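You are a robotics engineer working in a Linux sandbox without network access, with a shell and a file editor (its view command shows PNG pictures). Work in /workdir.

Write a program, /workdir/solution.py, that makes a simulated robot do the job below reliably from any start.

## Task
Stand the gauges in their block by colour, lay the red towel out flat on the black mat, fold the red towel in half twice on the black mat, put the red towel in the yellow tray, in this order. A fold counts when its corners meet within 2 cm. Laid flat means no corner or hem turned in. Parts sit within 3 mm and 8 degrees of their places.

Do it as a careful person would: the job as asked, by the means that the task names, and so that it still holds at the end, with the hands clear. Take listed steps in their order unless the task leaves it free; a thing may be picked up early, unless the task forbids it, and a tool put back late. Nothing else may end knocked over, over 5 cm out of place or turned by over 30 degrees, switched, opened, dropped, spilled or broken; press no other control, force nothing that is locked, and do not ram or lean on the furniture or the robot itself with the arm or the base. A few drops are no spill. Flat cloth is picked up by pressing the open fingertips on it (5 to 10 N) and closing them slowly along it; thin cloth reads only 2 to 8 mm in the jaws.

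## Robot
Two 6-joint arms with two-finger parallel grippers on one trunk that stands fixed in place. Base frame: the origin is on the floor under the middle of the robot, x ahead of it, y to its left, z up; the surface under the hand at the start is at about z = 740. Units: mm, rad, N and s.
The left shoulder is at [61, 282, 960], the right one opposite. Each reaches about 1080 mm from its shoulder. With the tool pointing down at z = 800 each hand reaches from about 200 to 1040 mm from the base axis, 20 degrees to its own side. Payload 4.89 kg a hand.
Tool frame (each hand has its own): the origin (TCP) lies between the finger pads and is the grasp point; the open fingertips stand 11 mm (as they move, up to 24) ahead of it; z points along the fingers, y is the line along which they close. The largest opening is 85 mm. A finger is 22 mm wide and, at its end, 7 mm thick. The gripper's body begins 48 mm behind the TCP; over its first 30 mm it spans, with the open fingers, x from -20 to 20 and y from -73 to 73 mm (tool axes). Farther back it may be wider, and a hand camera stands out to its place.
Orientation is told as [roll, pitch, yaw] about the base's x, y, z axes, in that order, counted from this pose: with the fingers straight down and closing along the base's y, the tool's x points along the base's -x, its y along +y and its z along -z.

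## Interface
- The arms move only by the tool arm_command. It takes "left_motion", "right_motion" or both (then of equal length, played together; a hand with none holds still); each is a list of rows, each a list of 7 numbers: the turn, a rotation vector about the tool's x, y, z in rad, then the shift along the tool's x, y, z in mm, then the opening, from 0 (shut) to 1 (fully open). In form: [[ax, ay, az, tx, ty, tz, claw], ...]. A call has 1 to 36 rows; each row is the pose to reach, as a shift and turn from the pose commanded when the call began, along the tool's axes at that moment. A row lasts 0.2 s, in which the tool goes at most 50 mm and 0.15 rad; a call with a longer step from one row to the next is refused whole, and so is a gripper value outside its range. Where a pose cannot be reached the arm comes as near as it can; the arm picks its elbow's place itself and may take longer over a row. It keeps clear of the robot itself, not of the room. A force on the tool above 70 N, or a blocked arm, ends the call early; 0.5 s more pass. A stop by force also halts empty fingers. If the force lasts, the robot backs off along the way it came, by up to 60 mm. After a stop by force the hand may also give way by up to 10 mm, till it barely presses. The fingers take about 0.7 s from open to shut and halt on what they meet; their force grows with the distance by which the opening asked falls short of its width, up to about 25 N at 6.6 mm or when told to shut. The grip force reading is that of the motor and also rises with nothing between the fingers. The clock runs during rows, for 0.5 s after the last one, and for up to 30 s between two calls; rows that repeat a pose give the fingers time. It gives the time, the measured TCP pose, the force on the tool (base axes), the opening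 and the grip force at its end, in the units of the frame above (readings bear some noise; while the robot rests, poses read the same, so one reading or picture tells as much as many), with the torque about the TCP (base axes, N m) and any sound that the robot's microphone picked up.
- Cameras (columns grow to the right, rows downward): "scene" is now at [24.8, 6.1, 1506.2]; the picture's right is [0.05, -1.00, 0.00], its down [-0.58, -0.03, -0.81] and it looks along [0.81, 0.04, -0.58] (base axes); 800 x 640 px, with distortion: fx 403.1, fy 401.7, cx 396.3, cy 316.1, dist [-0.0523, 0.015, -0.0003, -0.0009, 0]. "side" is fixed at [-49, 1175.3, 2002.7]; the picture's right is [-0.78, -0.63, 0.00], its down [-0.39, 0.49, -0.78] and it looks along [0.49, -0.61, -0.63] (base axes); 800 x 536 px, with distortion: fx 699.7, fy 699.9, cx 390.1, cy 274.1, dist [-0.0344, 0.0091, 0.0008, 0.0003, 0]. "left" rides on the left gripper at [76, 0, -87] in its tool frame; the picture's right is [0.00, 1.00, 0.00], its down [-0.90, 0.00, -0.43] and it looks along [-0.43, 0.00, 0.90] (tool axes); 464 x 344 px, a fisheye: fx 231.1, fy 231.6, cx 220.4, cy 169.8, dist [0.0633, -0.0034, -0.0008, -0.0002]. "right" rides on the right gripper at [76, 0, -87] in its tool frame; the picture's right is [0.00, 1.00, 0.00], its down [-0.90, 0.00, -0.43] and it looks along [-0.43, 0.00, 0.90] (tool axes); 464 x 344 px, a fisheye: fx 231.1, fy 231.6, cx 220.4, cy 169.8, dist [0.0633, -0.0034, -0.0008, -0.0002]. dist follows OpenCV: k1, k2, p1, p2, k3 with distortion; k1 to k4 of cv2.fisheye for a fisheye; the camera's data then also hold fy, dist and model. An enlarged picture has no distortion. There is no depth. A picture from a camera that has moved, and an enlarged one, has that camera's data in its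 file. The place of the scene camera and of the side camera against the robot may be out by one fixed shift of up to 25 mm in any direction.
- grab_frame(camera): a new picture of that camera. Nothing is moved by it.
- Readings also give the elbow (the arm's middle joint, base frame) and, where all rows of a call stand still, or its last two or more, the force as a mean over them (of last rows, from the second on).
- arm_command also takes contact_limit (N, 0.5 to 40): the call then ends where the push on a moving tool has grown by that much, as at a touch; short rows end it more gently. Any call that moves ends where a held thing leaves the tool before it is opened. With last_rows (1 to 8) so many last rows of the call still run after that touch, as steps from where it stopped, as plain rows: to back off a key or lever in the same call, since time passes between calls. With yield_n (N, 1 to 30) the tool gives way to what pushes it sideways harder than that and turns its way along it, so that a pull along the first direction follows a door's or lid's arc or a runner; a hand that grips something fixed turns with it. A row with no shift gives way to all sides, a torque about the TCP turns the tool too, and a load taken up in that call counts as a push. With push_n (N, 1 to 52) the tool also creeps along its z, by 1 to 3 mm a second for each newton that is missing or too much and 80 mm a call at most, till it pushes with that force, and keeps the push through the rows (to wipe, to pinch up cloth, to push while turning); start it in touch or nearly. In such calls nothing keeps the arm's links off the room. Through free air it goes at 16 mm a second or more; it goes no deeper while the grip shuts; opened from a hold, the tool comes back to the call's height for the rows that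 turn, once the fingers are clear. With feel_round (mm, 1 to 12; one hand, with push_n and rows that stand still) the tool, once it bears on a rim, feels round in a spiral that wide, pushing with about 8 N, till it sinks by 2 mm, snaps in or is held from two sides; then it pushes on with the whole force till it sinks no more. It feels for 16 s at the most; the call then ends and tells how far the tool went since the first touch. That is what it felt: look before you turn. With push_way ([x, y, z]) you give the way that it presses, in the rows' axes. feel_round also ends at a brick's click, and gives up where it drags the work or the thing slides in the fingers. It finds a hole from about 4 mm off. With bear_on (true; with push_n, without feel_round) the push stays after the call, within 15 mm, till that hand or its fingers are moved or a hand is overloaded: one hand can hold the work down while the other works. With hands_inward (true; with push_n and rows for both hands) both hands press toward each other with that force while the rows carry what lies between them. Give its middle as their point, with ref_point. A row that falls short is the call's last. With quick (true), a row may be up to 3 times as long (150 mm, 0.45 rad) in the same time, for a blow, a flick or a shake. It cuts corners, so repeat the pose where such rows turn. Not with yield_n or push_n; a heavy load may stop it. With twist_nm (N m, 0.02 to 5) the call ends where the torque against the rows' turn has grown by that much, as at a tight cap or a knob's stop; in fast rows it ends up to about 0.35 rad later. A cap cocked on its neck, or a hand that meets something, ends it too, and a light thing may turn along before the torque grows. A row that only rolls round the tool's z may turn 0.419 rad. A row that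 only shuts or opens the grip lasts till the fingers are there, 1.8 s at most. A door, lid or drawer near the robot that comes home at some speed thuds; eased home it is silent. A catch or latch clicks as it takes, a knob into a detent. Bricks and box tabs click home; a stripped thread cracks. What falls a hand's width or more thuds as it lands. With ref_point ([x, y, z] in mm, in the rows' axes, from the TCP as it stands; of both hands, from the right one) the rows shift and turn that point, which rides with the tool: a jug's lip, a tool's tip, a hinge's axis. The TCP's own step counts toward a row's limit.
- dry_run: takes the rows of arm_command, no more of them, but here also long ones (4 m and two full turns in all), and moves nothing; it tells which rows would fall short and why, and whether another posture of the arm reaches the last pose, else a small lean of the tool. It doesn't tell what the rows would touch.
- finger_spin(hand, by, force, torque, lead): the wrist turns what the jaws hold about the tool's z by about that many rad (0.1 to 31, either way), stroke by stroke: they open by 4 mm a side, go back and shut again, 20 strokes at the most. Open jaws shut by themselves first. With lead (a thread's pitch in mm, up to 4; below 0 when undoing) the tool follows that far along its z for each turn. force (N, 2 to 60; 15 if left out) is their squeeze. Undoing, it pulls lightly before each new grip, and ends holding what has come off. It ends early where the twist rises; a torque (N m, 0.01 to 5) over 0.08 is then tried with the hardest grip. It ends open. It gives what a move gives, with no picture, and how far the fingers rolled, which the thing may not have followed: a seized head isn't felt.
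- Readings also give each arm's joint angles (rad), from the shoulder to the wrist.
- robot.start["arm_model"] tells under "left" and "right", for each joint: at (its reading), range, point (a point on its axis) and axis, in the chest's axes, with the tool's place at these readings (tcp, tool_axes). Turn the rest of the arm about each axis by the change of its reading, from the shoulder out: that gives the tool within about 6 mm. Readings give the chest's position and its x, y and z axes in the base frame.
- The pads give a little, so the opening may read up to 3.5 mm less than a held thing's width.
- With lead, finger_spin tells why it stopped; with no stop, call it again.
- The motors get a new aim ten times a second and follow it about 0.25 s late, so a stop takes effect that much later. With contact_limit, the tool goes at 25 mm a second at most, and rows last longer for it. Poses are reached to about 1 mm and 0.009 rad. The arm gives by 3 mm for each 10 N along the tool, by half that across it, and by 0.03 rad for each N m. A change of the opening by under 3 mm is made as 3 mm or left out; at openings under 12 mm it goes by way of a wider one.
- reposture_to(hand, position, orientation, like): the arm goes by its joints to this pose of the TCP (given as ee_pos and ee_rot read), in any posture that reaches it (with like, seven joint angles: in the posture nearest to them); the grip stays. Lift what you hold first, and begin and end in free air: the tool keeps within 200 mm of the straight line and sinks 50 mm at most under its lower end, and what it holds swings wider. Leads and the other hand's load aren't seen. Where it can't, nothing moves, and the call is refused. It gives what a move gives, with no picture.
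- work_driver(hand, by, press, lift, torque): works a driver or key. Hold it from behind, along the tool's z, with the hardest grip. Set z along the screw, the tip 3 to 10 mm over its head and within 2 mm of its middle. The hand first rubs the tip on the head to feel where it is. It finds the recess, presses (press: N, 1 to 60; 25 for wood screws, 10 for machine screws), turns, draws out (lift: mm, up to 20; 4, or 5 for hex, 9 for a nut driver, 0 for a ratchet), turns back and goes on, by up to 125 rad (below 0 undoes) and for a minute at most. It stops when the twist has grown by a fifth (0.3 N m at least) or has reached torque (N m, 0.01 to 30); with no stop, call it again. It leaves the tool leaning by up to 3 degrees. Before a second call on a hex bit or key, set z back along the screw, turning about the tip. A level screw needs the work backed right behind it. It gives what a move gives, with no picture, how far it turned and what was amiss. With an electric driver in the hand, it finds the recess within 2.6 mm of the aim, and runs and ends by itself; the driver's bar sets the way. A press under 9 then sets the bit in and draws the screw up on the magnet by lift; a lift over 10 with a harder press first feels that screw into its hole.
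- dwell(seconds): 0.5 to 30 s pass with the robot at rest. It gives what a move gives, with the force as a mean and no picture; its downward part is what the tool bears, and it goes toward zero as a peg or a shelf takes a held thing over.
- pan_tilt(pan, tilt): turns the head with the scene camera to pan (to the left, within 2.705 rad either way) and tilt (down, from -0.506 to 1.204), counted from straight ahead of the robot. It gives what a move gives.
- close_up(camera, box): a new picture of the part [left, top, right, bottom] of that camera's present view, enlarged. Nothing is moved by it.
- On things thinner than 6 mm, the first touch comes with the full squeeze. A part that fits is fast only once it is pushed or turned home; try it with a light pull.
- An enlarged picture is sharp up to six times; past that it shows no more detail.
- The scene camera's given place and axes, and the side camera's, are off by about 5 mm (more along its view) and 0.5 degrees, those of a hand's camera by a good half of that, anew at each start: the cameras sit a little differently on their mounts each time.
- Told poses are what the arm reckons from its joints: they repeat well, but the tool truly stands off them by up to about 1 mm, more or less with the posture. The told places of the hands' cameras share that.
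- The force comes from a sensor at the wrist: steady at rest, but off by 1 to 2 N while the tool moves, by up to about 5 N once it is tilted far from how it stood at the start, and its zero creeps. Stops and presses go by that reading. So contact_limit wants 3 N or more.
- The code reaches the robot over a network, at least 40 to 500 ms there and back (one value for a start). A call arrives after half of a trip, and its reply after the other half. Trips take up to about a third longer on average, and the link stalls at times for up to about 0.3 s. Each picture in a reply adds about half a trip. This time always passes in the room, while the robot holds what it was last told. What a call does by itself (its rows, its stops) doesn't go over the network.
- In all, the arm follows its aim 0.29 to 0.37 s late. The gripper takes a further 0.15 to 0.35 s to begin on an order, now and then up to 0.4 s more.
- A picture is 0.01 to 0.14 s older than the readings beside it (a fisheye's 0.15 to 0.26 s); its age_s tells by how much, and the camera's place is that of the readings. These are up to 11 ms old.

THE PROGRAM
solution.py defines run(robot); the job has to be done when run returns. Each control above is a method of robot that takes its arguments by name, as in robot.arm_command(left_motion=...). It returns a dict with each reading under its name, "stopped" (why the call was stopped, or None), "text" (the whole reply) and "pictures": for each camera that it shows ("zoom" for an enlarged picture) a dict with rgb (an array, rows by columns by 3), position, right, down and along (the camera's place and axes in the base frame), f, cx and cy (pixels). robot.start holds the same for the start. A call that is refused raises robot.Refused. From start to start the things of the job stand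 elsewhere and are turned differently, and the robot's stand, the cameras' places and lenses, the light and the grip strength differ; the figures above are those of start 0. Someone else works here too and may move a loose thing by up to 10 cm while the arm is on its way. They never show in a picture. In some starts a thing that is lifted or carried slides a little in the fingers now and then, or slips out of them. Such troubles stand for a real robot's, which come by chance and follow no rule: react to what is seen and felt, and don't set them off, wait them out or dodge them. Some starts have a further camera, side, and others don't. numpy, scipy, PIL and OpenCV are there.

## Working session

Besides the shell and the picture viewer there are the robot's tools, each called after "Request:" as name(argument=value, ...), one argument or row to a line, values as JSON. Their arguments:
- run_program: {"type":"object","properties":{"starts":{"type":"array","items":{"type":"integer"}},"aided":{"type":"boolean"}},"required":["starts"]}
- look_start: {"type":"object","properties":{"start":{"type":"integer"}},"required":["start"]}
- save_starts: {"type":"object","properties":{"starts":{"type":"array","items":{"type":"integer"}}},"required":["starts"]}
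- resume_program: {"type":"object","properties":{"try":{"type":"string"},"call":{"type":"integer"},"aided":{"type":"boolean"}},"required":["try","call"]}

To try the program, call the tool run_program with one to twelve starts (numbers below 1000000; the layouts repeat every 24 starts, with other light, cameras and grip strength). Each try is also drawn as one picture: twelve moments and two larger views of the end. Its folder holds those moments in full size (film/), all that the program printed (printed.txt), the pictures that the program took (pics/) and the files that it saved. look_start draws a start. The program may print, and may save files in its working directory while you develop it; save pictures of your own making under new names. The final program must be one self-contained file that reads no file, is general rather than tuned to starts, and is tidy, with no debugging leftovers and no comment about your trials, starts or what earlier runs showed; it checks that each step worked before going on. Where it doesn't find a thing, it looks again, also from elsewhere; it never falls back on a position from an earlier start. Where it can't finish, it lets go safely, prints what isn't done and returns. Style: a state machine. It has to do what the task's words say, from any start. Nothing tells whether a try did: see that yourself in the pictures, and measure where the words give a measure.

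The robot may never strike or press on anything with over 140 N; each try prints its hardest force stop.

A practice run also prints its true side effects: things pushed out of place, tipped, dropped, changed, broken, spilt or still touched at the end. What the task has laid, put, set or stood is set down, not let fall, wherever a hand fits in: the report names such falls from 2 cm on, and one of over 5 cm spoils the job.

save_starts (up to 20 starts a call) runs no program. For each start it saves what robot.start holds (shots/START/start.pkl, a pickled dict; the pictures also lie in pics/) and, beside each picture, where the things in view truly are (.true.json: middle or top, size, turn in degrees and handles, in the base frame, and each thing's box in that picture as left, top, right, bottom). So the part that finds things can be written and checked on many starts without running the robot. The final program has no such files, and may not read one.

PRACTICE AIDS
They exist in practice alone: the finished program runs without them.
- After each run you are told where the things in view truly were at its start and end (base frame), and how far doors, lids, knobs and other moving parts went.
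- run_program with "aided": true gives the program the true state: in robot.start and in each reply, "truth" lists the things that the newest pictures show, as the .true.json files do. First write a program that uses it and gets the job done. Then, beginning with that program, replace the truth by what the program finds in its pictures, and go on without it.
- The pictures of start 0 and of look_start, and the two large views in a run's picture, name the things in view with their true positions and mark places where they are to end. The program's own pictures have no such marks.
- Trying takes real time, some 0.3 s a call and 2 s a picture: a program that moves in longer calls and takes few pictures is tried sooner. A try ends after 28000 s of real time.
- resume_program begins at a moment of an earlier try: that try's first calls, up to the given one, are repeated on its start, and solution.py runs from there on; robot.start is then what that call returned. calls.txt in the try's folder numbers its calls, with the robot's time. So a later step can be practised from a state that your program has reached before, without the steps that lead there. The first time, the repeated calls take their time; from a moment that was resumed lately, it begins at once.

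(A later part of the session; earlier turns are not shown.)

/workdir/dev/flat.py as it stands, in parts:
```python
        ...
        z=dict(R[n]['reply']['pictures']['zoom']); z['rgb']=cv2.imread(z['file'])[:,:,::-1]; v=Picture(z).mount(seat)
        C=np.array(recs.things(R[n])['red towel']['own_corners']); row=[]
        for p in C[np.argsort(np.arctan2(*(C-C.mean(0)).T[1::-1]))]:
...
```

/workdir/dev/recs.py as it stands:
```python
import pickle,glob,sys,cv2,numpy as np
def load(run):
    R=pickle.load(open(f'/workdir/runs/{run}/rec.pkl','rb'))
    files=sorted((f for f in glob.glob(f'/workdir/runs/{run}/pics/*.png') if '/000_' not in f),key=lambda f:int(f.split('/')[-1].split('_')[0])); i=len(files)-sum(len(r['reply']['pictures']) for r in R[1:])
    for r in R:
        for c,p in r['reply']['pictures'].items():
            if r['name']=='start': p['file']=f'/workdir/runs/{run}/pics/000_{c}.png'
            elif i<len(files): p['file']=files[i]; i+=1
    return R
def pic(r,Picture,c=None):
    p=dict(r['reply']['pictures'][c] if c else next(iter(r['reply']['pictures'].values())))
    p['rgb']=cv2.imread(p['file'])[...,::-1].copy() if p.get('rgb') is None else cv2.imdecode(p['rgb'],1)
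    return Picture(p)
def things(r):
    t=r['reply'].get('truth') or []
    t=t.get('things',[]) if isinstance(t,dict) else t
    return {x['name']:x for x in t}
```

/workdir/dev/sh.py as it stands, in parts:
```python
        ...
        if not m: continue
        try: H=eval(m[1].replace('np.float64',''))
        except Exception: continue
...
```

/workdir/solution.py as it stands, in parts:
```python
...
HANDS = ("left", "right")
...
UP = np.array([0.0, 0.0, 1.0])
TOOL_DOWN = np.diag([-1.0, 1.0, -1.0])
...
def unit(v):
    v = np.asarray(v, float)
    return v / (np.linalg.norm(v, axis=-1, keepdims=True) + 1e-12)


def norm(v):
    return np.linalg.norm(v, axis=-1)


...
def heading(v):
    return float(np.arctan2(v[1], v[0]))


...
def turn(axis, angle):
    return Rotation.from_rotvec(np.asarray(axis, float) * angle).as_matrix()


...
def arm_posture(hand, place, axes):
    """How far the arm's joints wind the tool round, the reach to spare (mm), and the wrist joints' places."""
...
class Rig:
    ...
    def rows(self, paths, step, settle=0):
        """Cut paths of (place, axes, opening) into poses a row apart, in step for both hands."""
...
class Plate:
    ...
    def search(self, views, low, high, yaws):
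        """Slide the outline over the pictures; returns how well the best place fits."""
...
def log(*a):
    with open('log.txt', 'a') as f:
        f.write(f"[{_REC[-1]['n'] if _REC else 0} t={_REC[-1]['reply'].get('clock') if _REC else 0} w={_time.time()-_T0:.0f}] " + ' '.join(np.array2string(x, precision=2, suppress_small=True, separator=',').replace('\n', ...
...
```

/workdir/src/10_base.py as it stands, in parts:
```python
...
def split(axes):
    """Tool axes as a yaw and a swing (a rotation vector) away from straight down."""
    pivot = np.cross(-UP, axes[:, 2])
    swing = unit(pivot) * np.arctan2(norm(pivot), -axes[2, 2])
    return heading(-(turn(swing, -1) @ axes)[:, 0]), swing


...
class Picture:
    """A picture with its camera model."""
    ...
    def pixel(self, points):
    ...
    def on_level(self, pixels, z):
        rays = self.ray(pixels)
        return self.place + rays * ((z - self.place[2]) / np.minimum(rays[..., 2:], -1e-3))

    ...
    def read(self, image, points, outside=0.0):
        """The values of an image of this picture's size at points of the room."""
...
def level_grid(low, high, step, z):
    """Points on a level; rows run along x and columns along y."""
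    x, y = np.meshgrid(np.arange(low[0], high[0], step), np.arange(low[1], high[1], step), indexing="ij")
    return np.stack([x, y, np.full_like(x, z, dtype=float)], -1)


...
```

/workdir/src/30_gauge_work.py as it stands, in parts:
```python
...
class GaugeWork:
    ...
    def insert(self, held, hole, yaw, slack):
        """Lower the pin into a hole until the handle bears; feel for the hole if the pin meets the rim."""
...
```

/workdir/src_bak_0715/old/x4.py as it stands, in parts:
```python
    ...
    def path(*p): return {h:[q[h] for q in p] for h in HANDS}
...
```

```bash
cd /workdir; awk '/STATE find_towel/{p=1} p' runs/047_start79/log.txt | grep -v "STATE judge" | sed 's/np.float64//g; s/array//g' | cut -c1-215 | grep -v "hem options\|next corner\|tail " | head -120
```

```text
[165 t=None w=516] STATE find_towel
[169 t=None w=528] outline right 0.27 True | [[727,-388,744],[746,-439,763],[731,-414,763],[697,-238,741]] 0.28
[169 t=None w=528] quad [[832.0, -259.0], [679.0, -217.0], [623.0, -391.0], [782.0, -482.0]] len [229.,158.,183.,182.] gap [46.,17.,23.,45.] bulge 32.50 rough [52.8,15.3,93.9,30.3]
[169 t=None w=528] STATE open_towel
[169 t=None w=528] hems []
[172 t=359.4 w=562] pinched [('right', ([ 661., -363.,  754.]), 9.7)] | [[724,-384,741],[744,-440,760],[734,-413,759],[697,-238,741]] 0.27
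[177 t=None w=668] outline left 0.28 False | [[749,-241,741],[806,-73,743],[740,18,748],[717,-168,743]] 0.29
[183 t=400.5 w=716] pinched [('right', ([725., -13., 755.]), 9.9)] | [[749,-241,741],[810,-77,743],[717,3,744],[717,-167,743]] 0.32
[188 t=None w=810] outline left 0.38 False | [[695,96,766],[798,-26,753],[791,-294,770],[646,-28,743]] 0.38
[191 t=436.1 w=887] pinched [('left', ([688.,  60., 755.]), 2.4)] | [[686,78,771],[798,-26,753],[791,-294,770],[646,-28,743]] 0.36
[197 t=None w=967] outline left 0.47 False | [[934,222,753],[765,36,748],[967,-153,780],[838,109,757]] 0.45
[200 t=464.7 w=1015] pinched [('left', ([795.,  46., 754.]), 2.4)] | [[933,221,754],[776,47,743],[967,-152,781],[835,105,757]] 0.45
[200 t=464.7 w=1015] STATE lay_towel
[204 t=None w=1056] stretched 252.33 0.00 0.56 [ 0.2,-1. ,-0.6] [-0.2, 1. ,-0.7] | [[802,172,826],[767,170,1089],[793,-112,1104],[779,-67,899]] 0.11
[207 t=None w=1083] stretched 241.75 -1.57 0.63 [-0.8,-0.5, 0.4] [ 0.3, 0.5,-0.1] | [[793,186,826],[770,166,1086],[749,-89,1100],[820,-84,861]] 0.12
[210 t=None w=1123] stretched 246.30 1.57 0.40 [-0.6,-1.8, 0. ] [-0.8, 2.5,-1.1] | [[792,119,831],[772,167,1086],[805,-110,1108],[828,6,943]] 0.11
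[213 t=None w=1160] stretched 245.15 -1.57 0.65 [ 0.2,-2.2,-0.5] [-0.2, 2.1,-0.7] | [[803,178,826],[771,167,1086],[748,-93,1101],[801,-92,851]] 0.11
[219 t=None w=1228] outline left 0.74 True | [[919,197,746],[627,161,743],[613,-28,745],[917,-87,749]] 0.73
[219 t=None w=1228] quad [[926.0, 198.0], [632.0, 171.0], [615.0, -84.0], [954.0, -103.0]] len [303.,295.,256.,339.] gap [ 4., 0.,15.,27.] bulge 33.83 rough [11.9,45.7,50.2,16.5]
[219 t=None w=1228] STATE open_towel
[219 t=None w=1228] hems [((4.2), 1, [923.0, 201.0], [633.0, 177.0])]
[223 t=540.7 w=1302] pinched [('left', ([908., 167., 754.]), 2.4), ('right', ([653., 149., 755.]), 7.6)] | [[921,184,751],[631,163,773],[614,-19,742],[916,-76,748]] 0.69
[223 t=540.7 w=1302] STATE lay_towel
[227 t=None w=1342] stretched 271.88 0.00 0.87 [ 0.3,-1.4,-0.5] [ 0. , 2.2,-1.1] | [[765,179,1100],[770,-140,1123],[794,-124,810],[778,190,833]] 0.08
[233 t=None w=1392] outline left 0.96 True | [[618,174,741],[619,-134,741],[942,-126,749],[923,194,743]] 0.96
[233 t=None w=1392] quad [[930.0, 199.0], [617.0, 182.0], [622.0, -144.0], [946.0, -129.0]] len [329.,313.,326.,325.] gap [7.,9.,8.,1.] bulge 10.31 rough [12.4,51.8,40.8,12.2]
[233 t=None w=1392] quad [[930.0, 199.0], [617.0, 182.0], [622.0, -144.0], [946.0, -129.0]] len [329.,313.,326.,325.] gap [7.,9.,8.,1.] bulge 10.31 rough [12.4,51.8,40.8,12.2]
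[233 t=None w=1392] STATE smooth_towel
[233 t=None w=1392] quad [[930.0, 199.0], [617.0, 182.0], [622.0, -144.0], [946.0, -129.0]] len [329.,313.,326.,325.] gap [7.,9.,8.,1.] bulge 10.31 rough [12.4,51.8,40.8,12.2]
[233 t=None w=1392] smooth [83.14, 3.18, 0.  ] [-0.16, 2.58, 0.  ] [[4.0, 6.0], [-19.0, 9.0], [-7.0, -8.0], [1.0, -0.0]]
[239 t=None w=1431] outline left 0.98 True | [[674,180,747],[683,-129,743],[1009,-129,745],[997,194,743]] 0.99
[239 t=None w=1431] quad [[999.0, 198.0], [672.0, 185.0], [688.0, -139.0], [1010.0, -132.0]] len [331.,327.,325.,322.] gap [4.,5.,8.,1.] bulge 11.63 rough [12. ,14.1,41.9,12.1]
[239 t=None w=1431] STATE turn_out_corners
[239 t=None w=1431] turn out True ['right'] [4.,5.,8.,1.]
[247 t=None w=1474] outline left 0.91 True | [[629,114,743],[639,-172,743],[944,-181,746],[943,145,743]] 0.92
[247 t=None w=1475] quad [[949.0, 154.0], [627.0, 122.0], [640.0, -175.0], [947.0, -182.0]] len [336.,323.,297.,307.] gap [9.,7.,1.,0.] bulge 18.22 rough [13. ,19.2,65.6,12.3]
[247 t=None w=1475] quad [[949.0, 154.0], [627.0, 122.0], [640.0, -175.0], [947.0, -182.0]] len [336.,323.,297.,307.] gap [9.,7.,1.,0.] bulge 18.22 rough [13. ,19.2,65.6,12.3]
[247 t=None w=1475] STATE open_towel
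[247 t=None w=1475] hems [((4.1), 1, [639.0, -173.0], [947.0, -185.0]), ((1.8), -1, [949.0, 149.0], [947.0, -185.0]), ((2.4), 1, [949.0, 149.0], [628.0, 116.0]), ((2.5), -1, [628.0, 116.0], [949.0, 149.0])]
[251 t=635.7 w=1530] pinched [('left', ([918., 134., 754.]), 2.4), ('right', ([ 918., -169.,  754.]), 2.4)] | [[646,137,743],[643,-170,743],[930,-178,743],[931,137,743]] 0.87
[251 t=635.7 w=1530] STATE lay_towel
[255 t=None w=1568] stretched 300.69 0.00 0.87 [ 0.1,-1.6,-0.3] [-0.4, 1.7,-1.1] | [[772,185,824],[798,-112,823],[785,-130,1085],[780,185,1082]] 0.09
[261 t=None w=1619] outline left 0.91 True | [[724,195,745],[715,-114,743],[1006,-124,743],[995,178,743]] 0.89
[261 t=None w=1619] quad [[1028.0, 198.0], [721.0, 198.0], [718.0, -123.0], [1013.0, -134.0]] len [332.,307.,321.,295.] gap [9.,4.,5.,0.] bulge 11.36 rough [15.3,12.9,43.2,12.3]
[261 t=None w=1619] quad [[1028.0, 198.0], [721.0, 198.0], [718.0, -123.0], [1013.0, -134.0]] len [332.,307.,321.,295.] gap [9.,4.,5.,0.] bulge 11.36 rough [15.3,12.9,43.2,12.3]
[261 t=None w=1619] STATE smooth_towel
[261 t=None w=1619] quad [[1028.0, 198.0], [721.0, 198.0], [718.0, -123.0], [1013.0, -134.0]] len [332.,307.,321.,295.] gap [9.,4.,5.,0.] bulge 11.36 rough [15.3,12.9,43.2,12.3]
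[261 t=None w=1619] smooth [-61.96, -4.81,  0.  ] [0.07,7.52,0.  ] [[30.0, 1.0], [-3.0, 3.0], [-35.0, -11.0], [0.0, 0.0]]
[267 t=None w=1649] outline left 0.99 True | [[666,191,743],[672,-119,743],[995,-125,746],[992,194,743]] 0.99
[267 t=None w=1649] quad [[995.0, 201.0], [667.0, 195.0], [677.0, -132.0], [1000.0, -131.0]] len [332.,329.,327.,323.] gap [6.,4.,7.,4.] bulge 13.95 rough [12.6,12.7,39.2,13.1]
[267 t=None w=1649] STATE turn_out_corners
[267 t=None w=1649] turn out True ['left', 'right'] [6.,4.,7.,4.]
[274 t=None w=1679] outline left 0.98 True | [[639,161,743],[645,-146,743],[967,-148,745],[963,169,743]] 0.98
[274 t=None w=1679] quad [[967.0, 175.0], [640.0, 167.0], [651.0, -160.0], [971.0, -153.0]] len [328.,326.,328.,320.] gap [ 6., 4.,10., 4.] bulge 10.61 rough [13.1,14.1,50.4,13. ]
[274 t=None w=1679] STATE turn_out_corners
[274 t=None w=1679] turn out True ['right'] [ 6., 4.,10., 4.]
[282 t=None w=1715] outline left 0.97 True | [[623,143,743],[636,-163,743],[947,-171,746],[946,148,743]] 0.98
[282 t=None w=1715] quad [[949.0, 154.0], [623.0, 149.0], [639.0, -180.0], [950.0, -174.0]] len [329.,326.,330.,311.] gap [ 6., 6.,15., 2.] bulge 13.18 rough [11.6,13.3,50.1,12.1]
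[282 t=None w=1715] quad [[949.0, 154.0], [623.0, 149.0], [639.0, -180.0], [950.0, -174.0]] len [329.,326.,330.,311.] gap [ 6., 6.,15., 2.] bulge 13.18 rough [11.6,13.3,50.1,12.1]
[282 t=None w=1715] STATE smooth_towel
[282 t=None w=1715] quad [[949.0, 154.0], [623.0, 149.0], [639.0, -180.0], [950.0, -174.0]] len [329.,326.,330.,311.] gap [ 6., 6.,15., 2.] bulge 13.18 rough [11.6,13.3,50.1,12.1]
[282 t=None w=1716] smooth [71.47,17.87, 0.  ] [-0.02, 3.3 , 0.  ] [[3.0, 6.0], [-5.0, 5.0], [-20.0, -15.0], [2.0, -2.0]]
[288 t=None w=1747] outline left 0.99 True | [[685,161,745],[688,-148,750],[1009,-158,744],[1012,164,743]] 0.98
[288 t=None w=1748] quad [[1013.0, 167.0], [683.0, 163.0], [691.0, -164.0], [1010.0, -163.0]] len [331.,329.,328.,320.] gap [3.,3.,8.,2.] bulge 11.38 rough [12.4,13.5,53.8,12.4]
[288 t=None w=1748] quad [[1013.0, 167.0], [683.0, 163.0], [691.0, -164.0], [1010.0, -163.0]] len [331.,329.,328.,320.] gap [3.,3.,8.,2.] bulge 11.38 rough [12.4,13.5,53.8,12.4]
[288 t=None w=1748] STATE smooth_towel
[288 t=None w=1748] quad [[1013.0, 167.0], [683.0, 163.0], [691.0, -164.0], [1010.0, -163.0]] len [331.,329.,328.,320.] gap [3.,3.,8.,2.] bulge 11.38 rough [12.4,13.5,53.8,12.4]
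[288 t=None w=1748] smooth [-41.34, 10.34,  0.  ] [-0.11, 4.73, 0.  ] [[2.0, 3.0], [-2.0, 2.0], [-11.0, -8.0], [1.0, -2.0]]
[294 t=None w=1777] outline left 0.98 True | [[668,166,743],[656,-141,743],[973,-170,744],[995,153,743]] 0.97
[294 t=None w=1777] quad [[998.0, 157.0], [672.0, 170.0], [663.0, -157.0], [977.0, -174.0]] len [331.,326.,327.,315.] gap [4.,2.,9.,3.] bulge 10.07 rough [12. ,14.7,54.2,12.8]
[294 t=None w=1777] quad [[998.0, 157.0], [672.0, 170.0], [663.0, -157.0], [977.0, -174.0]] len [331.,326.,327.,315.] gap [4.,2.,9.,3.] bulge 10.07 rough [12. ,14.7,54.2,12.8]
[294 t=None w=1777] STATE smooth_towel
[294 t=None w=1778] quad [[998.0, 157.0], [672.0, 170.0], [663.0, -157.0], [977.0, -174.0]] len [331.,326.,327.,315.] gap [4.,2.,9.,3.] bulge 10.07 rough [12. ,14.7,54.2,12.8]
[294 t=None w=1778] smooth [34.57, 8.64, 0.  ] [0.08,1.28,0.  ] [[3.0, 3.0], [-3.0, 2.0], [-18.0, -8.0], [2.0, -3.0]]
[300 t=None w=1806] outline left 0.99 True | [[693,174,748],[685,-136,743],[1007,-158,744],[1021,164,743]] 0.99
[300 t=None w=1806] quad [[1024.0, 167.0], [693.0, 174.0], [690.0, -152.0], [1008.0, -163.0]] len [330.,331.,326.,319.] gap [4.,1.,9.,3.] bulge 10.65 rough [12.8,13.5,55.8,12.2]
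[300 t=None w=1806] quad [[1024.0, 167.0], [693.0, 174.0], [690.0, -152.0], [1008.0, -163.0]] len [330.,331.,326.,319.] gap [4.,1.,9.,3.] bulge 10.65 rough [12.8,13.5,55.8,12.2]
[300 t=None w=1806] STATE open_towel
[304 t=803.3 w=1851] pinched [('right', ([708., 145., 754.]), 2.4)] | [[690,146,753],[682,-114,743],[1000,-157,745],[1014,167,743]] 0.93
[309 t=None w=1913] outline left 0.38 False | [[772,-292,771],[747,-49,743],[770,90,743],[731,-56,743]] 0.39
[312 t=837.3 w=1977] pinched [('left', ([708.,  32., 755.]), 2.4)] | [[772,-292,771],[747,-49,744],[760,81,743],[731,-56,743]] 0.37
[318 t=None w=2036] outline left 0.58 False | [[952,-146,773],[741,1,777],[858,240,743],[815,115,744]] 0.55
[321 t=865.0 w=2075] pinched [('left', ([763.,  41., 754.]), 2.8)] | [[952,-146,773],[737,11,769],[854,254,745],[798,105,744]] 0.53
[321 t=865.0 w=2075] STATE lay_towel
[325 t=None w=2112] stretched 270.58 0.00 0.51 [ 0.5,-0.6,-0.3] [-1.1, 1.1,-0.7] | [[780,-124,1100],[759,146,1051],[811,226,891],[796,27,897]] 0.13
[328 t=None w=2136] stretched 251.27 -1.57 0.57 [-0.8,-0.4,-0.1] [-0.5, 1.2,-1.1] | [[763,-97,1099],[757,137,1052],[807,226,892],[840,-4,865]] 0.14
[331 t=None w=2174] stretched 256.53 1.57 0.53 [ 0.3,-0.4,-0.3] [-0.2, 1.8,-1. ] | [[799,-102,1100],[755,144,1050],[811,202,889],[799,-5,898]] 0.14
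[334 t=None w=2213] stretched 259.03 -1.57 0.59 [ 0.7,-1.5,-0.3] [-0.6, 2. ,-1.2] | [[763,-101,1100],[755,144,1051],[807,220,890],[844,-17,867]] 0.15
[340 t=None w=2269] outline left 0.83 True | [[631,-135,744],[691,144,749],[869,233,745],[926,-59,757]] 0.82
[340 t=None w=2269] quad [[872.0, 236.0], [636.0, 199.0], [628.0, -142.0], [941.0, -67.0]] len [311.,239.,341.,321.] gap [ 1.,13., 7., 6.] bulge 9.60 rough [12. ,31. ,19.1,14. ]
[340 t=None w=2270] STATE open_towel
[340 t=None w=2270] hems [((3.4), 1, [628.0, -138.0], [935.0, -64.0]), ((3.2), -1, [935.0, -64.0], [628.0, -138.0]), ((2.7), -1, [874.0, 238.0], [935.0, -64.0])]
[344 t=938.5 w=2330] pinched [('left', ([847., 217., 753.]), 2.4), ('right', ([904., -56., 754.]), 2.8)] | [[643,-139,745],[693,143,747],[845,228,755],[906,-61,753]] 0.8
[344 t=938.5 w=2330] STATE lay_towel
[348 t=None w=2367] stretched 295.50 0.00 0.87 [ 0.1,-1.5,-1.2] [-0.3, 1.6,-1.1] | [[760,-140,824],[784,151,813],[780,191,1102],[789,-127,1099]] 0.07
[354 t=None w=2413] outline left 0.93 True | [[720,-150,747],[709,150,749],[1009,190,743],[1007,-119,758]] 0.91
[354 t=None w=2413] quad [[1019.0, 195.0], [710.0, 172.0], [709.0, -153.0], [1014.0, -139.0]] len [335.,310.,325.,305.] gap [ 6.,15.,11., 2.] bulge 13.61 rough [17.3,51.2,13.8,23.4]
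[354 t=None w=2413] quad [[1019.0, 195.0], [710.0, 172.0], [709.0, -153.0], [1014.0, -139.0]] len [335.,310.,325.,305.] gap [ 6.,15.,11., 2.] bulge 13.61 rough [17.3,51.2,13.8,23.4]
[354 t=None w=2413] STATE smooth_towel
[354 t=None w=2413] quad [[1019.0, 195.0], [710.0, 172.0], [709.0, -153.0], [1014.0, -139.0]] len [335.,310.,325.,305.] gap [ 6.,15.,11., 2.] bulge 13.61 rough [17.3,51.2,13.8,23.4]
[354 t=None w=2413] smooth [-55.02, 11.22,  0.  ] [0.02,9.04,0.  ] [[6.0, 2.0], [-27.0, 13.0], [-10.0, -3.0], [20.0, 1.0]]
[360 t=None w=2455] outline left 0.96 True | [[663,-142,745],[680,164,746],[998,178,743],[977,-135,751]] 0.96
[360 t=None w=2455] quad [[1003.0, 181.0], [685.0, 182.0], [664.0, -143.0], [992.0, -150.0]] len [331.,317.,326.,328.] gap [ 6.,10., 0.,10.] bulge 17.43 rough [11.8,22.2,14.6,12.3]
[360 t=None w=2455] quad [[1003.0, 181.0], [685.0, 182.0], [664.0, -143.0], [992.0, -150.0]] len [331.,317.,326.,328.] gap [ 6.,10., 0.,10.] bulge 17.43 rough [11.8,22.2,14.6,12.3]
[360 t=None w=2455] STATE smooth_towel
[360 t=None w=2455] quad [[1003.0, 181.0], [685.0, 182.0], [664.0, -143.0], [992.0, -150.0]] len [331.,317.,326.,328.] gap [ 6.,10., 0.,10.] bulge 17.43 rough [11.8,22.2,14.6,12.3]
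[360 t=None w=2455] smooth [-30. ,  7.5,  0. ] [0.45,5.34,0.  ] [[5.0, 3.0], [-15.0, 11.0], [0.0, -0.0], [9.0, -6.0]]
[366 t=None w=2488] outline left 0.97 True | [[645,-138,744],[653,168,757],[971,183,743],[959,-132,751]] 0.96
[366 t=None w=2488] quad [[977.0, 184.0], [656.0, 184.0], [646.0, -142.0], [974.0, -148.0]] len [333.,321.,326.,328.] gap [ 6., 8., 2.,11.] bulge 16.26 rough [11.3,24.4,16.5,11.6]
[366 t=None w=2488] STATE turn_out_corners
[366 t=None w=2488] turn out True ['left', 'right'] [ 6., 8., 2.,11.]
[373 t=None w=2527] outline left 0.96 True | [[640,-122,743],[644,182,747],[954,197,743],[953,-125,752]] 0.96
[373 t=None w=2527] quad [[960.0, 199.0], [647.0, 198.0], [647.0, -130.0], [960.0, -131.0]] len [330.,313.,329.,312.] gap [ 6.,13., 1., 3.] bulge 10.37 rough [11.8,36.8,17.5,13. ]
[373 t=None w=2527] quad [[960.0, 199.0], [647.0, 198.0], [647.0, -130.0], [960.0, -131.0]] len [330.,313.,329.,312.] gap [ 6.,13., 1., 3.] bulge 10.37 rough [11.8,36.8,17.5,13. ]
[373 t=None w=2527] STATE smooth_towel
[373 t=None w=2527] quad [[960.0, 199.0], [647.0, 198.0], [647.0, -130.0], [960.0, -131.0]] len [330.,313.,329.,312.] gap [ 6.,13., 1., 3.] bulge 10.37 rough [11.8,36.8,17.5,13. ]
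[373 t=None w=2527] smooth [58.55,-3.98, 0.  ] [-0.02, 1.43, 0.  ] [[5.0, 2.0], [-15.0, 13.0], [-15.0, 1.0], [1.0, -2.0]]
[379 t=None w=2562] outline left 0.99 True | [[680,-134,744],[689,173,752],[1004,192,743],[1004,-129,753]] 0.97
[379 t=None w=2562] quad [[1006.0, 195.0], [688.0, 191.0], [677.0, -136.0], [1011.0, -137.0]] len [332.,318.,327.,334.] gap [ 3.,15., 4., 2.] bulge 12.47 rough [11.4,44.3,12.4,11.8]
[379 t=None w=2562] quad [[1006.0, 195.0], [688.0, 191.0], [677.0, -136.0], [1011.0, -137.0]] len [332.,318.,327.,334.] gap [ 3.,15., 4., 2.] bulge 12.47 rough [11.4,44.3,12.4,11.8]
```

```bash
cd /workdir; grep -n -i "stop\|force" runs/047_start96/printed.txt runs/047_start96/calls.txt | head -10 | cut -c1-250; awk '/STATE find_towel/{p=1} p' runs/047_start96/log.txt | grep -v "STATE judge" | sed 's/np.float64//g; s/array//g' | uniq | cut -c1-190 | grep -v "hem options\|next corner\|tail " | sed -n 14,48p; cat dev/pq.py | head -30
```

```text
[200 t=None w=953] quad [[931.0, 195.0], [636.0, 186.0], [637.0, -133.0], [933.0, -132.0]] len [327.,295.,319.,296.] gap [7.,1.,3.,2.] bulge 6.55 rough [11. ,19.1,17.5,11.5]
[200 t=None w=953] STATE smooth_towel
[200 t=None w=953] quad [[931.0, 195.0], [636.0, 186.0], [637.0, -133.0], [933.0, -132.0]] len [327.,295.,319.,296.] gap [7.,1.,3.,2.] bulge 6.55 rough [11. ,19.1,17.5,11.5]
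[200 t=None w=953] smooth [81.73, 0.88, 0.  ] [-0.06, 2.68, 0.  ] [[6.0, 3.0], [-32.0, 8.0], [-30.0, -1.0], [2.0, -3.0]]
[206 t=None w=989] outline left 0.95 True | [[957,-134,743],[995,189,744],[701,216,743],[670,-108,743]] 0.95
[206 t=None w=989] quad [[998.0, 191.0], [686.0, 217.0], [653.0, -109.0], [957.0, -137.0]] len [330.,313.,328.,305.] gap [2.,0.,2.,2.] bulge 2.66 rough [10.5,13.8,15. ,11.4]
[206 t=None w=989] STATE smooth_towel
[206 t=None w=989] quad [[998.0, 191.0], [686.0, 217.0], [653.0, -109.0], [957.0, -137.0]] len [330.,313.,328.,305.] gap [2.,0.,2.,2.] bulge 2.66 rough [10.5,13.8,15. ,11.4]
[206 t=None w=989] smooth [ 42.48,-10.5 ,  0.  ] [0.12,0.99,0.  ] [[1.0, 2.0], [-16.0, 1.0], [-25.0, 2.0], [1.0, -2.0]]
[212 t=None w=1024] outline left 0.96 True | [[984,-135,743],[1025,185,744],[732,221,743],[691,-102,743]] 0.96
[212 t=None w=1024] quad [[1027.0, 187.0], [717.0, 223.0], [674.0, -103.0], [984.0, -139.0]] len [329.,312.,329.,312.] gap [2.,1.,2.,3.] bulge 5.35 rough [11.3,14.1,13.8,12.7]
[212 t=None w=1025] quad [[1027.0, 187.0], [717.0, 223.0], [674.0, -103.0], [984.0, -139.0]] len [329.,312.,329.,312.] gap [2.,1.,2.,3.] bulge 5.35 rough [11.3,14.1,13.8,12.7]
[212 t=None w=1025] STATE smooth_towel
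[212 t=None w=1025] quad [[1027.0, 187.0], [717.0, 223.0], [674.0, -103.0], [984.0, -139.0]] len [329.,312.,329.,312.] gap [2.,1.,2.,3.] bulge 5.35 rough [11.3,14.1,13.8,12.7]
[212 t=None w=1025] smooth [-38.41, -9.6 ,  0.  ] [0.13,0.99,0.  ] [[1.0, 1.0], [-16.0, 2.0], [-18.0, 0.0], [1.0, -3.0]]
[218 t=None w=1059] outline left 0.94 True | [[956,-142,743],[985,183,744],[690,209,743],[667,-112,743]] 0.94
[218 t=None w=1059] quad [[989.0, 185.0], [679.0, 210.0], [653.0, -117.0], [957.0, -144.0]] len [331.,310.,328.,306.] gap [2.,1.,3.,2.] bulge 10.33 rough [10.8,14.9,15.5,12. ]
[218 t=None w=1059] STATE smooth_towel
[218 t=None w=1059] quad [[989.0, 185.0], [679.0, 210.0], [653.0, -117.0], [957.0, -144.0]] len [331.,310.,328.,306.] gap [2.,1.,3.,2.] bulge 10.33 rough [10.8,14.9,15.5,12. ]
[218 t=None w=1059] smooth [46.59,-3.45, 0.  ] [0.09,1.  ,0.  ] [[2.0, 2.0], [-17.0, 1.0], [-24.0, -1.0], [1.0, -2.0]]
[224 t=None w=1093] outline left 0.96 True | [[980,-139,743],[1017,184,744],[723,216,743],[688,-106,743]] 0.96
[224 t=None w=1094] quad [[1019.0, 186.0], [708.0, 219.0], [670.0, -108.0], [979.0, -141.0]] len [330.,312.,330.,311.] gap [1.,1.,4.,2.] bulge 3.39 rough [11. ,12.9,14.2,11.1]
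[224 t=None w=1094] STATE open_towel
[224 t=None w=1094] hems [((1.9), 1, [673.0, -112.0], [983.0, -141.0]), ((1.2), 1, [1020.0, 186.0], [709.0, 220.0]), ((1.5), 1, [709.0, 220.0], [673.0, -112.0])]
[228 t=557.3 w=1142] pinched [('left', ([1004.,  157.,  752.]), 2.4), ('right', ([723., 188., 756.]), 1.9)] | [[981,-121,743],[1014,168,743],[714,208,743],[693,-84,743]] 0.84
[228 t=557.3 w=1142] STATE lay_towel
[230 t=561.3 w=1159] carry stopped stopped in row 3 (left hand): the arm was blocked (arm near the other arm); the commanded pose is now the measured one
[233 t=None w=1183] stretched 83.81 0.00 0.22 [-1.2,-0.7,-0.4] [0.7,0. ,0.4] | [[1019,-6,743],[999,217,884],[705,125,871],[725,-14,743]] 0.54
[235 t=576.2 w=1225] carry stopped stopped in row 1 (left hand): the arm was blocked (hand on the other arm); the commanded pose is now the measured one
[241 t=None w=1255] outline left 0.35 False | [[927,129,743],[655,77,743],[641,-37,743],[915,30,746]] 0.44
[243 t=None w=1259] outline left 0.36 False | [[927,129,743],[655,77,743],[641,-37,743],[915,30,746]] 0.44
[243 t=None w=1259] quad [[926.0, 121.0], [648.0, 95.0], [633.0, -49.0], [947.0, -63.0]] len [186.,279.,145.,315.] gap [ 3., 4., 3.,94.] bulge 59.83 rough [  10.6,  39.3,  23.4,1000. ]
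[243 t=None w=1260] STATE open_towel
[243 t=None w=1260] hems []
[245 t=597.1 w=1269] RETRY a hand did not get to the towel 
"""rectified pictures at a log key, with true corners: pq.py key half runs..."""
import sys,glob,re,numpy as np,cv2; sys.path[:0]=['/workdir','/workdir/dev']
import recs, solution as S
key=sys.argv[1]; half=float(sys.argv[2]); tiles=[]; px=260
for run in sys.argv[3:]:
  for f in sorted(glob.glob(f'/workdir/runs/{run}*/log.txt')):
    name=f.split('/')[-2]; R=None; c=None
    for l in open(f):
        m=re.search(r'\| (\[\[.*\]\])',l)
        if m: c=np.array(eval(m[1]),float)
        m=re.match(r'\[(\d+) [^\]]*\] ('+key+')',l)
        if not m or c is None: continue
        R=R or recs.load(name); n=int(m[1])
        if 'zoom' not in R[n]['reply']['pictures']: continue
        z=dict(R[n]['reply']['pictures']['zoom']); z['rgb']=cv2.imread(z['file'])[:,:,::-1]; v=S.Picture(z)
        seat=[x for x in open(f) if '] block ' in x]
        if seat and key!='stowed': v.mount(np.array(eval(seat[0].split('seat')[1].rsplit(']',1)[0]+']'))/[1,1,1,57,57,57])
        p=c.mean(0); st=2*half/px
        if half>100 and key!='STATE fold_once': p=p+[55,-95,0] if key=='twice' else p+[60,-60,0]
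        g=S.level_grid(p[:2]-half,p[:2]+half-1e-3,st,745); im=np.clip(v.read(v.rgb,g)[::-1,::-1,::-1]*1.5,0,255).astype(np.uint8).copy()
        for q in c:
            q=((v.on_level(v.pixel(q),745)-g[-1,-1])/-st)[1::-1]; cv2.circle(im,tuple(q.astype(int)),2,(0,255,0),-1)
        cv2.putText(im,f"{name[-2:]}:{n} e{np.linalg.norm(c[:,None]-c,axis=2).max():.0f}",(2,14),0,0.5,(0,255,255),1); tiles.append(im[:px,:px])
tiles+=[np.zeros_like(tiles[0])]*(-len(tiles)%6)
cv2.imwrite('/workdir/dev/v.png',np.vstack([np.hstack(tiles[i:i+6]) for i in range(0,len(tiles),6)]))
```

```bash
cd /workdir; cat > dev/rp.py <<'E'
"""rp.py run:call ... rectified flat views"""
import sys,glob,re,numpy as np,cv2; sys.path[:0]=['/workdir','/workdir/dev']
import recs, solution as S
tiles=[]; px=400; half=200; cache={}
for a in sys.argv[1:]:
    name,ns=a.split(':'); R=recs.load(name)
    for n in map(int,ns.split(',')):
        z=dict(R[n]['reply']['pictures']['zoom']); z['rgb']=cv2.imread(z['file'])[:,:,::-1]; v=S.Picture(z)
        c=np.array(recs.things(R[n])['red towel']['own_corners'],float); p=c.mean(0)
        g=S.level_grid(p[:2]-half,p[:2]+half-1e-3,2*half/px,745); im=np.clip(v.read(v.rgb,g)[::-1,::-1,::-1]*1.5,0,255).astype(np.uint8).copy()
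        for q in c:
            q=((v.on_level(v.pixel(q),745)-g[-1,-1])/-(2*half/px))[1::-1]; cv2.circle(im,tuple(q.astype(int)),2,(0,255,0),-1)
        cv2.putText(im,f"{name[-2:]}:{n}",(2,14),0,0.5,(0,255,255),1); tiles.append(im[:px,:px])
tiles+=[np.zeros_like(tiles[0])]*(-len(tiles)%4)
cv2.imwrite('/workdir/dev/v.png',np.vstack([np.hstack(tiles[i:i+4]) for i in range(0,len(tiles),4)]))
E
python3 dev/rp.py 047_start79:233,239,247,267,300,354,366,379 047_start96:200,206,218,224; python3 - <<'E'
import sys; sys.path.insert(0,'/workdir/dev')
import recs,numpy as np
R=recs.load('047_start96')
for r in R[225:262]:
    p=r['reply']
    if 'clock' in p: print(r['n'],p['clock'],np.round(p['left_ee_pos']),np.degrees(p['left_ee_rot']).round(),np.round(p['right_ee_pos']),np.degrees(p['right_ee_rot']).round(),(p['stopped'] or '')[:150])
E
```

```text
225 542.8 [ 492.  591. 1020.] [ 0.  0. -0.] [ 491. -590. 1019.] [-0.  0. -0.] 
226 548.7 [996. 158. 771.] [  0. -16.  -6.] [723. 188. 768.] [ 0. -0. -6.] 
227 555.2 [999. 157. 769.] [  0. -16.  -7.] [723. 189. 770.] [ 0.  0. -6.] 
228 557.3 [997. 158. 778.] [  0. -16.  -7.] [723. 188. 780.] [ 0.  0. -6.] 
229 560.1 [996. 159. 906.] [ -3. -18.  -6.] [721. 188. 905.] [ 2. -2. -6.] 
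230 561.3 [990. 159. 912.] [ -4. -17.  -2.] [724. 178. 912.] [ 1. -2. -3.] stopped in row 3 (left hand): the arm was blocked (arm near the other arm); the commanded pose is now the measured one
231 562.4 [983. 157. 920.] [ -5. -17.   1.] [726. 170. 920.] [ 1. -2.  1.] 
232 566.9 [983. 209. 920.] [ -5. -17.   0.] [726. 118. 920.] [ 1. -2.  1.] 
234 575.4 [734.  85. 811.] [ 2.  1. 92.] [736. -19. 842.] [-2. -6. 91.] 
235 576.2 [734.  86. 811.] [ 2.  2. 92.] [736. -18. 842.] [-2. -7. 91.] stopped in row 1 (left hand): the arm was blocked (hand on the other arm); the commanded pose is now the measured one
236 578.7 [653.  84. 770.] [ 2.  1. 92.] [654. -19. 800.] [-2. -7. 90.] 
237 581.9 [652.  84. 768.] [ 2.  2. 92.] [654. -19. 800.] [-2. -6. 90.] 
238 583.2 [651.  85. 784.] [ 3.  1. 92.] [654. -18. 815.] [-2. -7. 91.] 
239 584.3 [651.  85. 785.] [ 3.  1. 92.] [654. -18. 815.] [-2. -7. 91.] 
240 585.5 [650.  89. 794.] [ 4. -1. 93.] [656. -15. 821.] [ -3. -11.  91.] stopped in row 3 (left hand): the force on the tool passed its limit at 89 N (the readings are from after the stop) (hand on the other arm); the comma
242 587.2 [644.  98. 840.] [ 6. -8. 94.] [660. -14. 855.] [ -5. -14.  92.] stopped in row 4 (right hand): the force on the tool passed its limit at 83 N (the readings are from after the stop) (hand on the other arm); the comm
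244 591.9 [490. 596. 998.] [-2. -1. -0.] [660. -14. 857.] [ -5. -12.  92.] 
245 597.1 [491. 596. 998.] [-2. -1. -0.] [910.  99. 840.] [  -5.   24. -173.] 
246 598.9 [490. 596. 998.] [-2. -1. -0.] [893.  94. 890.] [  -5.   24. -173.] 
247 605.1 [ 490.  590. 1020.] [ 0.  0. -0.] [ 488. -589. 1021.] [-0. -0. -0.] 
249 609.9 [ 777.   41. 1047.] [-0. -3.  0.] [ 489. -588. 1021.] [-0.  0. -0.] 
251 614.2 [ 489.  590. 1020.] [-0. -0. -0.] [ 489. -588. 1021.] [-0.  0. -0.] 
252 621.5 [ 490.  590. 1020.] [-0. -0. -0.] [908.  97. 777.] [   0.   25. -172.] 
253 632.6 [ 490.  590. 1020.] [-0. -0. -0.] [913.  99. 771.] [   0.   25. -172.] 
254 634.1 [ 490.  590. 1020.] [-0. -0. -0.] [913.  98. 782.] [   0.   25. -172.] 
255 635.9 [ 490.  590. 1020.] [-0. -0. -0.] [913.  92. 976.] [ -13.   27. -176.] 
256 641.6 [ 490.  590. 1020.] [-0. -0. -0.] [ 723.  132. 1217.] [ -2. -23.  45.] 
257 647.9 [ 490.  590. 1020.] [ 0. -0. -0.] [ 760. -280.  793.] [ 0. -0. 45.] 
258 652.0 [ 750.  -21. 1046.] [-0. -3.  0.] [ 760. -280.  793.] [ 0. -0. 45.] 
260 655.5 [ 749.  -20. 1046.] [-0. -3.  0.] [ 760. -280.  793.] [ 0. -0. 45.] 
261 657.4 [ 749.  -20. 1046.] [-0. -3.  0.] [ 759. -280.  863.] [ 0. -0. 45.] 
```

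View /workdir/dev/v.png

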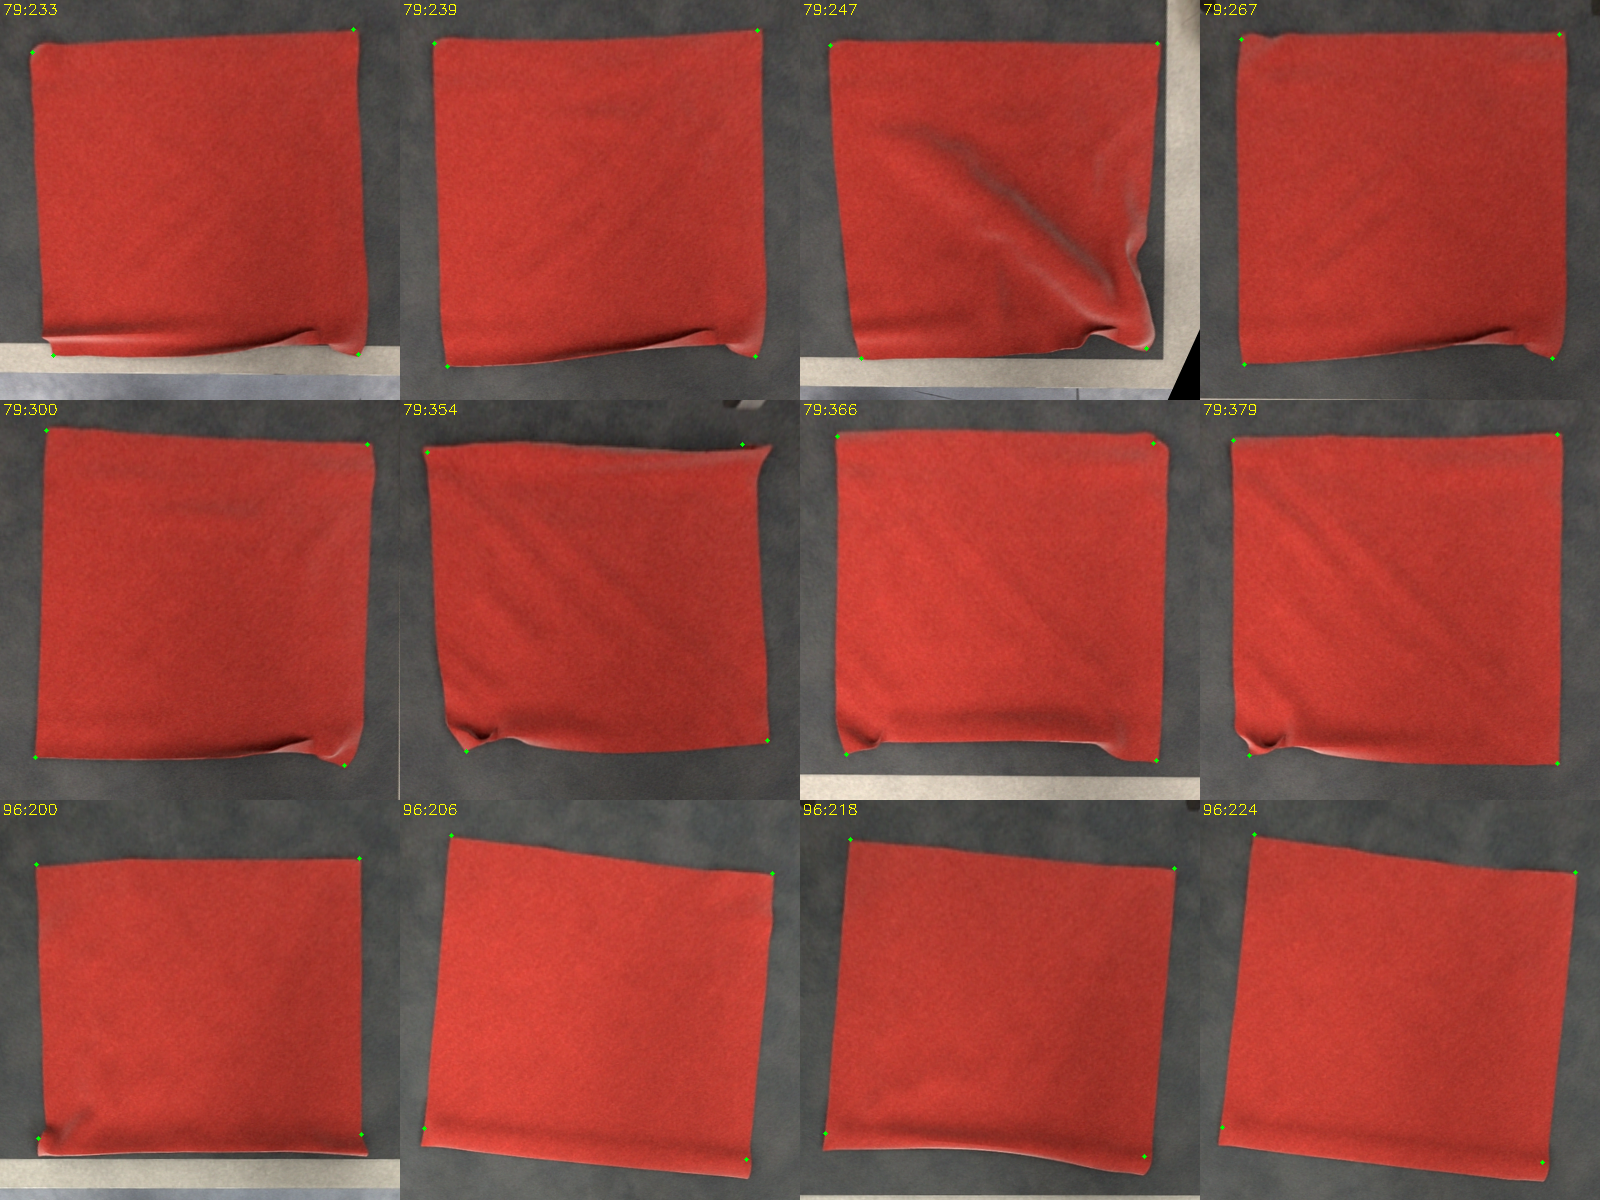

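```bash
cd /workdir; cat > dev/sk.py <<'E'
import sys,re,glob,numpy as np
sys.path[:0]=['/workdir','/workdir/dev']
import recs
from solution import *
A=turn(UP,-0.42); rows=[]
for f in sorted(glob.glob('runs/04[67]_*/log.txt')):
    name=f.split('/')[1]; L=open(f).read().split('\n')
    i=max([k for k,l in enumerate(L) if 'STATE fold_once' in l],default=None)
    if i is None: continue
    fl=[l for l in L[:i] if '] outline' in l][-1]; flat=np.array(eval(re.search(r'\| (\[\[.*\]\])',fl)[1]),float)
    o=np.argsort(-flat[:,1]); Lf=sorted(o[:2],key=lambda i:flat[i,0]); Rr=sorted(o[2:],key=lambda i:flat[i,0]); T,two,three,B=Rr[1],Rr[0],Lf[0],Lf[1]
    p=[l for l in L[i:] if 'pinched' in l][0]; on=[l for l in L[i:] if '] once' in l][0]
    tips={h:(np.array(eval(t)),float(w)) for h,t,w in re.findall(r"\('(\w+)', array\((\[.*?\])\), ([\d.]+)\)",p)}
    pc=np.array(eval(re.search(r'\| (\[\[.*\]\])',p)[1]),float); c=np.array(eval(re.search(r'\| (\[\[.*\]\])',on)[1]),float)
    u=unit((flat[B]-flat[three]+flat[T]-flat[two])*[1,1,0])
    offL=(tips['left'][0]-(flat[B]+flat[three])/2)@u; offR=(tips['right'][0]-(flat[T]+flat[two])/2)@u
    mv=(pc-flat)@u
    dl=(c[three]-c[B])@A; dr=(c[two]-c[T])@A
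    sh=(norm((flat[T]-flat[three])[:2])-norm((flat[two]-flat[B])[:2]))
    print(name[2]+name[-3:],'T=%d'%T,'y%4.0f yaw%4.0f shear%4.0f off %3.0f %3.0f w %.1f %.1f'%(flat[:,1].mean(),np.degrees(heading(u)),sh,offL,offR,tips['left'][1],tips['right'][1]),'moved B,3 %3.0f %3.0f T,2 %3.0f %3.0f'%(mv[B],mv[three],mv[T],mv[two]),'| L %3.0f %3.0f R %3.0f %3.0f'%(dl[0],dl[1],dr[0],dr[1]))
    rows.append([T%2,flat[:,1].mean(),heading(u),sh,offL,offR,mv[B]+mv[three],mv[T]+mv[two],dl[0],dr[0],(dl[1]+dr[1])/2])
r=np.array(rows); print(np.corrcoef(r.T)[-3:].round(2)); print(r[r[:,0]==0].mean(0).round(1),r[r[:,0]==0].std(0).round(1)); print(r[r[:,0]==1].mean(0).round(1),r[r[:,0]==1].std(0).round(1))
def clear(name,ns):
    R=recs.load(name)
    for n in ns:
        p=R[n]['reply']
        if 'clock' not in p: continue
        P=[arm_posture(h,np.array(p[h+'_ee_pos']),Rotation.from_euler('xyz',p[h+'_ee_rot']).as_matrix()@TOOL_DOWN)[2] for h in HANDS]
        print(name,n,norm(P[0][:,None]-P[1]).min().round(),p['stopped'] and p['stopped'][:60])
clear('047_start96',range(226,233)); clear('046_start91',range(289,295)); clear('046_start84',range(297,302))
E
python3 dev/sk.py
```

```text
6t79 T=3 y  32 yaw   0 shear -11 off  -1   3 w 2.4 2.4 moved B,3 -16  16 T,2 -17  19 | L  -3  -3 R -13  -6
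6t81 T=3 y  27 yaw   1 shear  -6 off  -2  -1 w 2.4 2.4 moved B,3 -17  17 T,2 -18  19 | L -18 -13 R  -9 -10
6t83 T=2 y 132 yaw  -1 shear  -2 off   2  -1 w 2.4 2.4 moved B,3 -15  20 T,2 -19  17 | L  -6   6 R -10  10
6t84 T=3 y -33 yaw   5 shear  -3 off   0  -0 w 2.4 2.4 moved B,3 -15  18 T,2 -19  15 | L  -5  -2 R -16  -5
6t85 T=2 y -27 yaw   3 shear   4 off  -3  -3 w 2.4 2.4 moved B,3 -20  14 T,2 -19  16 | L  -4   2 R  -4   4
6t86 T=3 y -70 yaw   4 shear -16 off   1   4 w 2.4 2.4 moved B,3 -15  19 T,2 -16  20 | L  -3  -9 R -14 -11
6t87 T=0 y  24 yaw   3 shear   6 off  -2   1 w 3.1 2.4 moved B,3 -19  32 T,2 -16  15 | L   9   7 R  -4  10
6t88 T=1 y  31 yaw  -0 shear  -6 off  -1   1 w 2.4 2.4 moved B,3 -17  19 T,2 -17  18 | L  -4  -3 R  -3   2
6t89 T=0 y  41 yaw  -6 shear -10 off   1   2 w 2.3 2.3 moved B,3 -15  20 T,2 -15  16 | L  -6  -7 R  -7  -1
6t90 T=0 y  88 yaw  -3 shear   2 off   6   4 w 2.4 2.4 moved B,3 -16  20 T,2 -12  20 | L  -2  -1 R  -6   2
6t91 T=1 y  76 yaw   0 shear  -5 off  -2  -2 w 2.3 2.3 moved B,3 -19  15 T,2 -18  16 | L   2  -8 R -10   3
6t92 T=0 y  25 yaw   2 shear   2 off  -2  -3 w 2.4 2.4 moved B,3 -17  17 T,2 -20  17 | L  -7  -2 R  -7   5
7100 T=1 y -26 yaw   2 shear   5 off   0  -5 w 2.4 2.4 moved B,3 -17  18 T,2 -20  15 | L  -2  -3 R  -7   7
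7101 T=0 y -11 yaw  -5 shear  -5 off  -1  -2 w 2.3 2.3 moved B,3 -18  16 T,2 -18  18 | L  -5  -3 R  -4  -1
7t84 T=0 y -22 yaw   1 shear  -2 off  -1   1 w 2.4 2.4 moved B,3 -17  18 T,2 -18  17 | L  -3  -0 R  -7   3
7t85 T=2 y -39 yaw   8 shear  11 off  -1  -0 w 2.4 2.4 moved B,3 -17  18 T,2 -16  19 | L -15   6 R -10   8
7t86 T=1 y -70 yaw   0 shear   1 off   0   1 w 2.4 2.4 moved B,3 -18  18 T,2 -19  46 | L  -5  -7 R   7  -8
7t94 T=0 y  30 yaw  -2 shear   1 off   3   1 w 2.4 2.4 moved B,3 -15  19 T,2 -18  20 | L -10  -0 R  -7   3
7t95 T=0 y  51 yaw  -5 shear  -3 off   3   0 w 2.5 2.5 moved B,3 -15  20 T,2 -16  19 | L  -7   1 R  -5  -3
7t96 T=1 y  29 yaw  -1 shear  -9 off   1   2 w 2.4 2.4 moved B,3 -15  17 T,2 -17  22 | L  -7  -9 R  -3 -10
7t97 T=3 y -23 yaw  -0 shear  -1 off  -0  -4 w 2.5 2.5 moved B,3 -17  18 T,2 -19  15 | L  -2  -5 R  -4   2
7t98 T=1 y  45 yaw   1 shear  -6 off   7   1 w 2.4 2.4 moved B,3 -12  19 T,2 -17  17 | L  -8  -2 R  -5  -4
7t99 T=2 y 148 yaw  -7 shear -11 off  -0   0 w 2.3 2.3 moved B,3 -31  46 T,2 -14  15 | L   5   3 R  -6   5
[[-0.07  0.22 -0.23 -0.09 -0.13  0.01  0.41 -0.09  1.    0.08  0.36]
 [-0.08 -0.08 -0.35  0.25  0.06 -0.1  -0.01  0.59  0.08  1.    0.  ]
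 [-0.67  0.32  0.06  0.62 -0.09 -0.31  0.32 -0.35  0.36  0.    1.  ]]
[ 0.  36.7 -0.  -0.6  0.4  0.   3.7  0.7 -4.2 -6.3  2.3] [ 0.  57.9  0.1  6.   2.6  2.   5.6  3.1  5.9  1.9  3.8]
[ 1.   1.6  0.  -5.1  0.2  0.   1.5  2.2 -5.  -7.  -4.7] [ 0.  46.1  0.   5.3  2.3  2.6  2.6  8.5  5.   6.1  4. ]
047_start96 226 117.0 None
047_start96 227 120.0 None
047_start96 228 120.0 None
047_start96 229 124.0 None
047_start96 230 118.0 stopped in row 3 (left hand): the arm was blocked (arm near 
047_start96 231 110.0 None
047_start96 232 163.0 None
046_start91 289 167.0 None
046_start91 290 168.0 stopped in row 10 (left hand): the held thing left the tool;
046_start91 291 168.0 stopped in row 9 (left hand): the held thing left the tool; 
046_start91 292 167.0 None
046_start91 293 169.0 None
046_start91 294 159.0 None
046_start84 297 316.0 None
046_start84 298 317.0 None
046_start84 299 321.0 None
046_start84 300 321.0 None
046_start84 301 328.0 None
```

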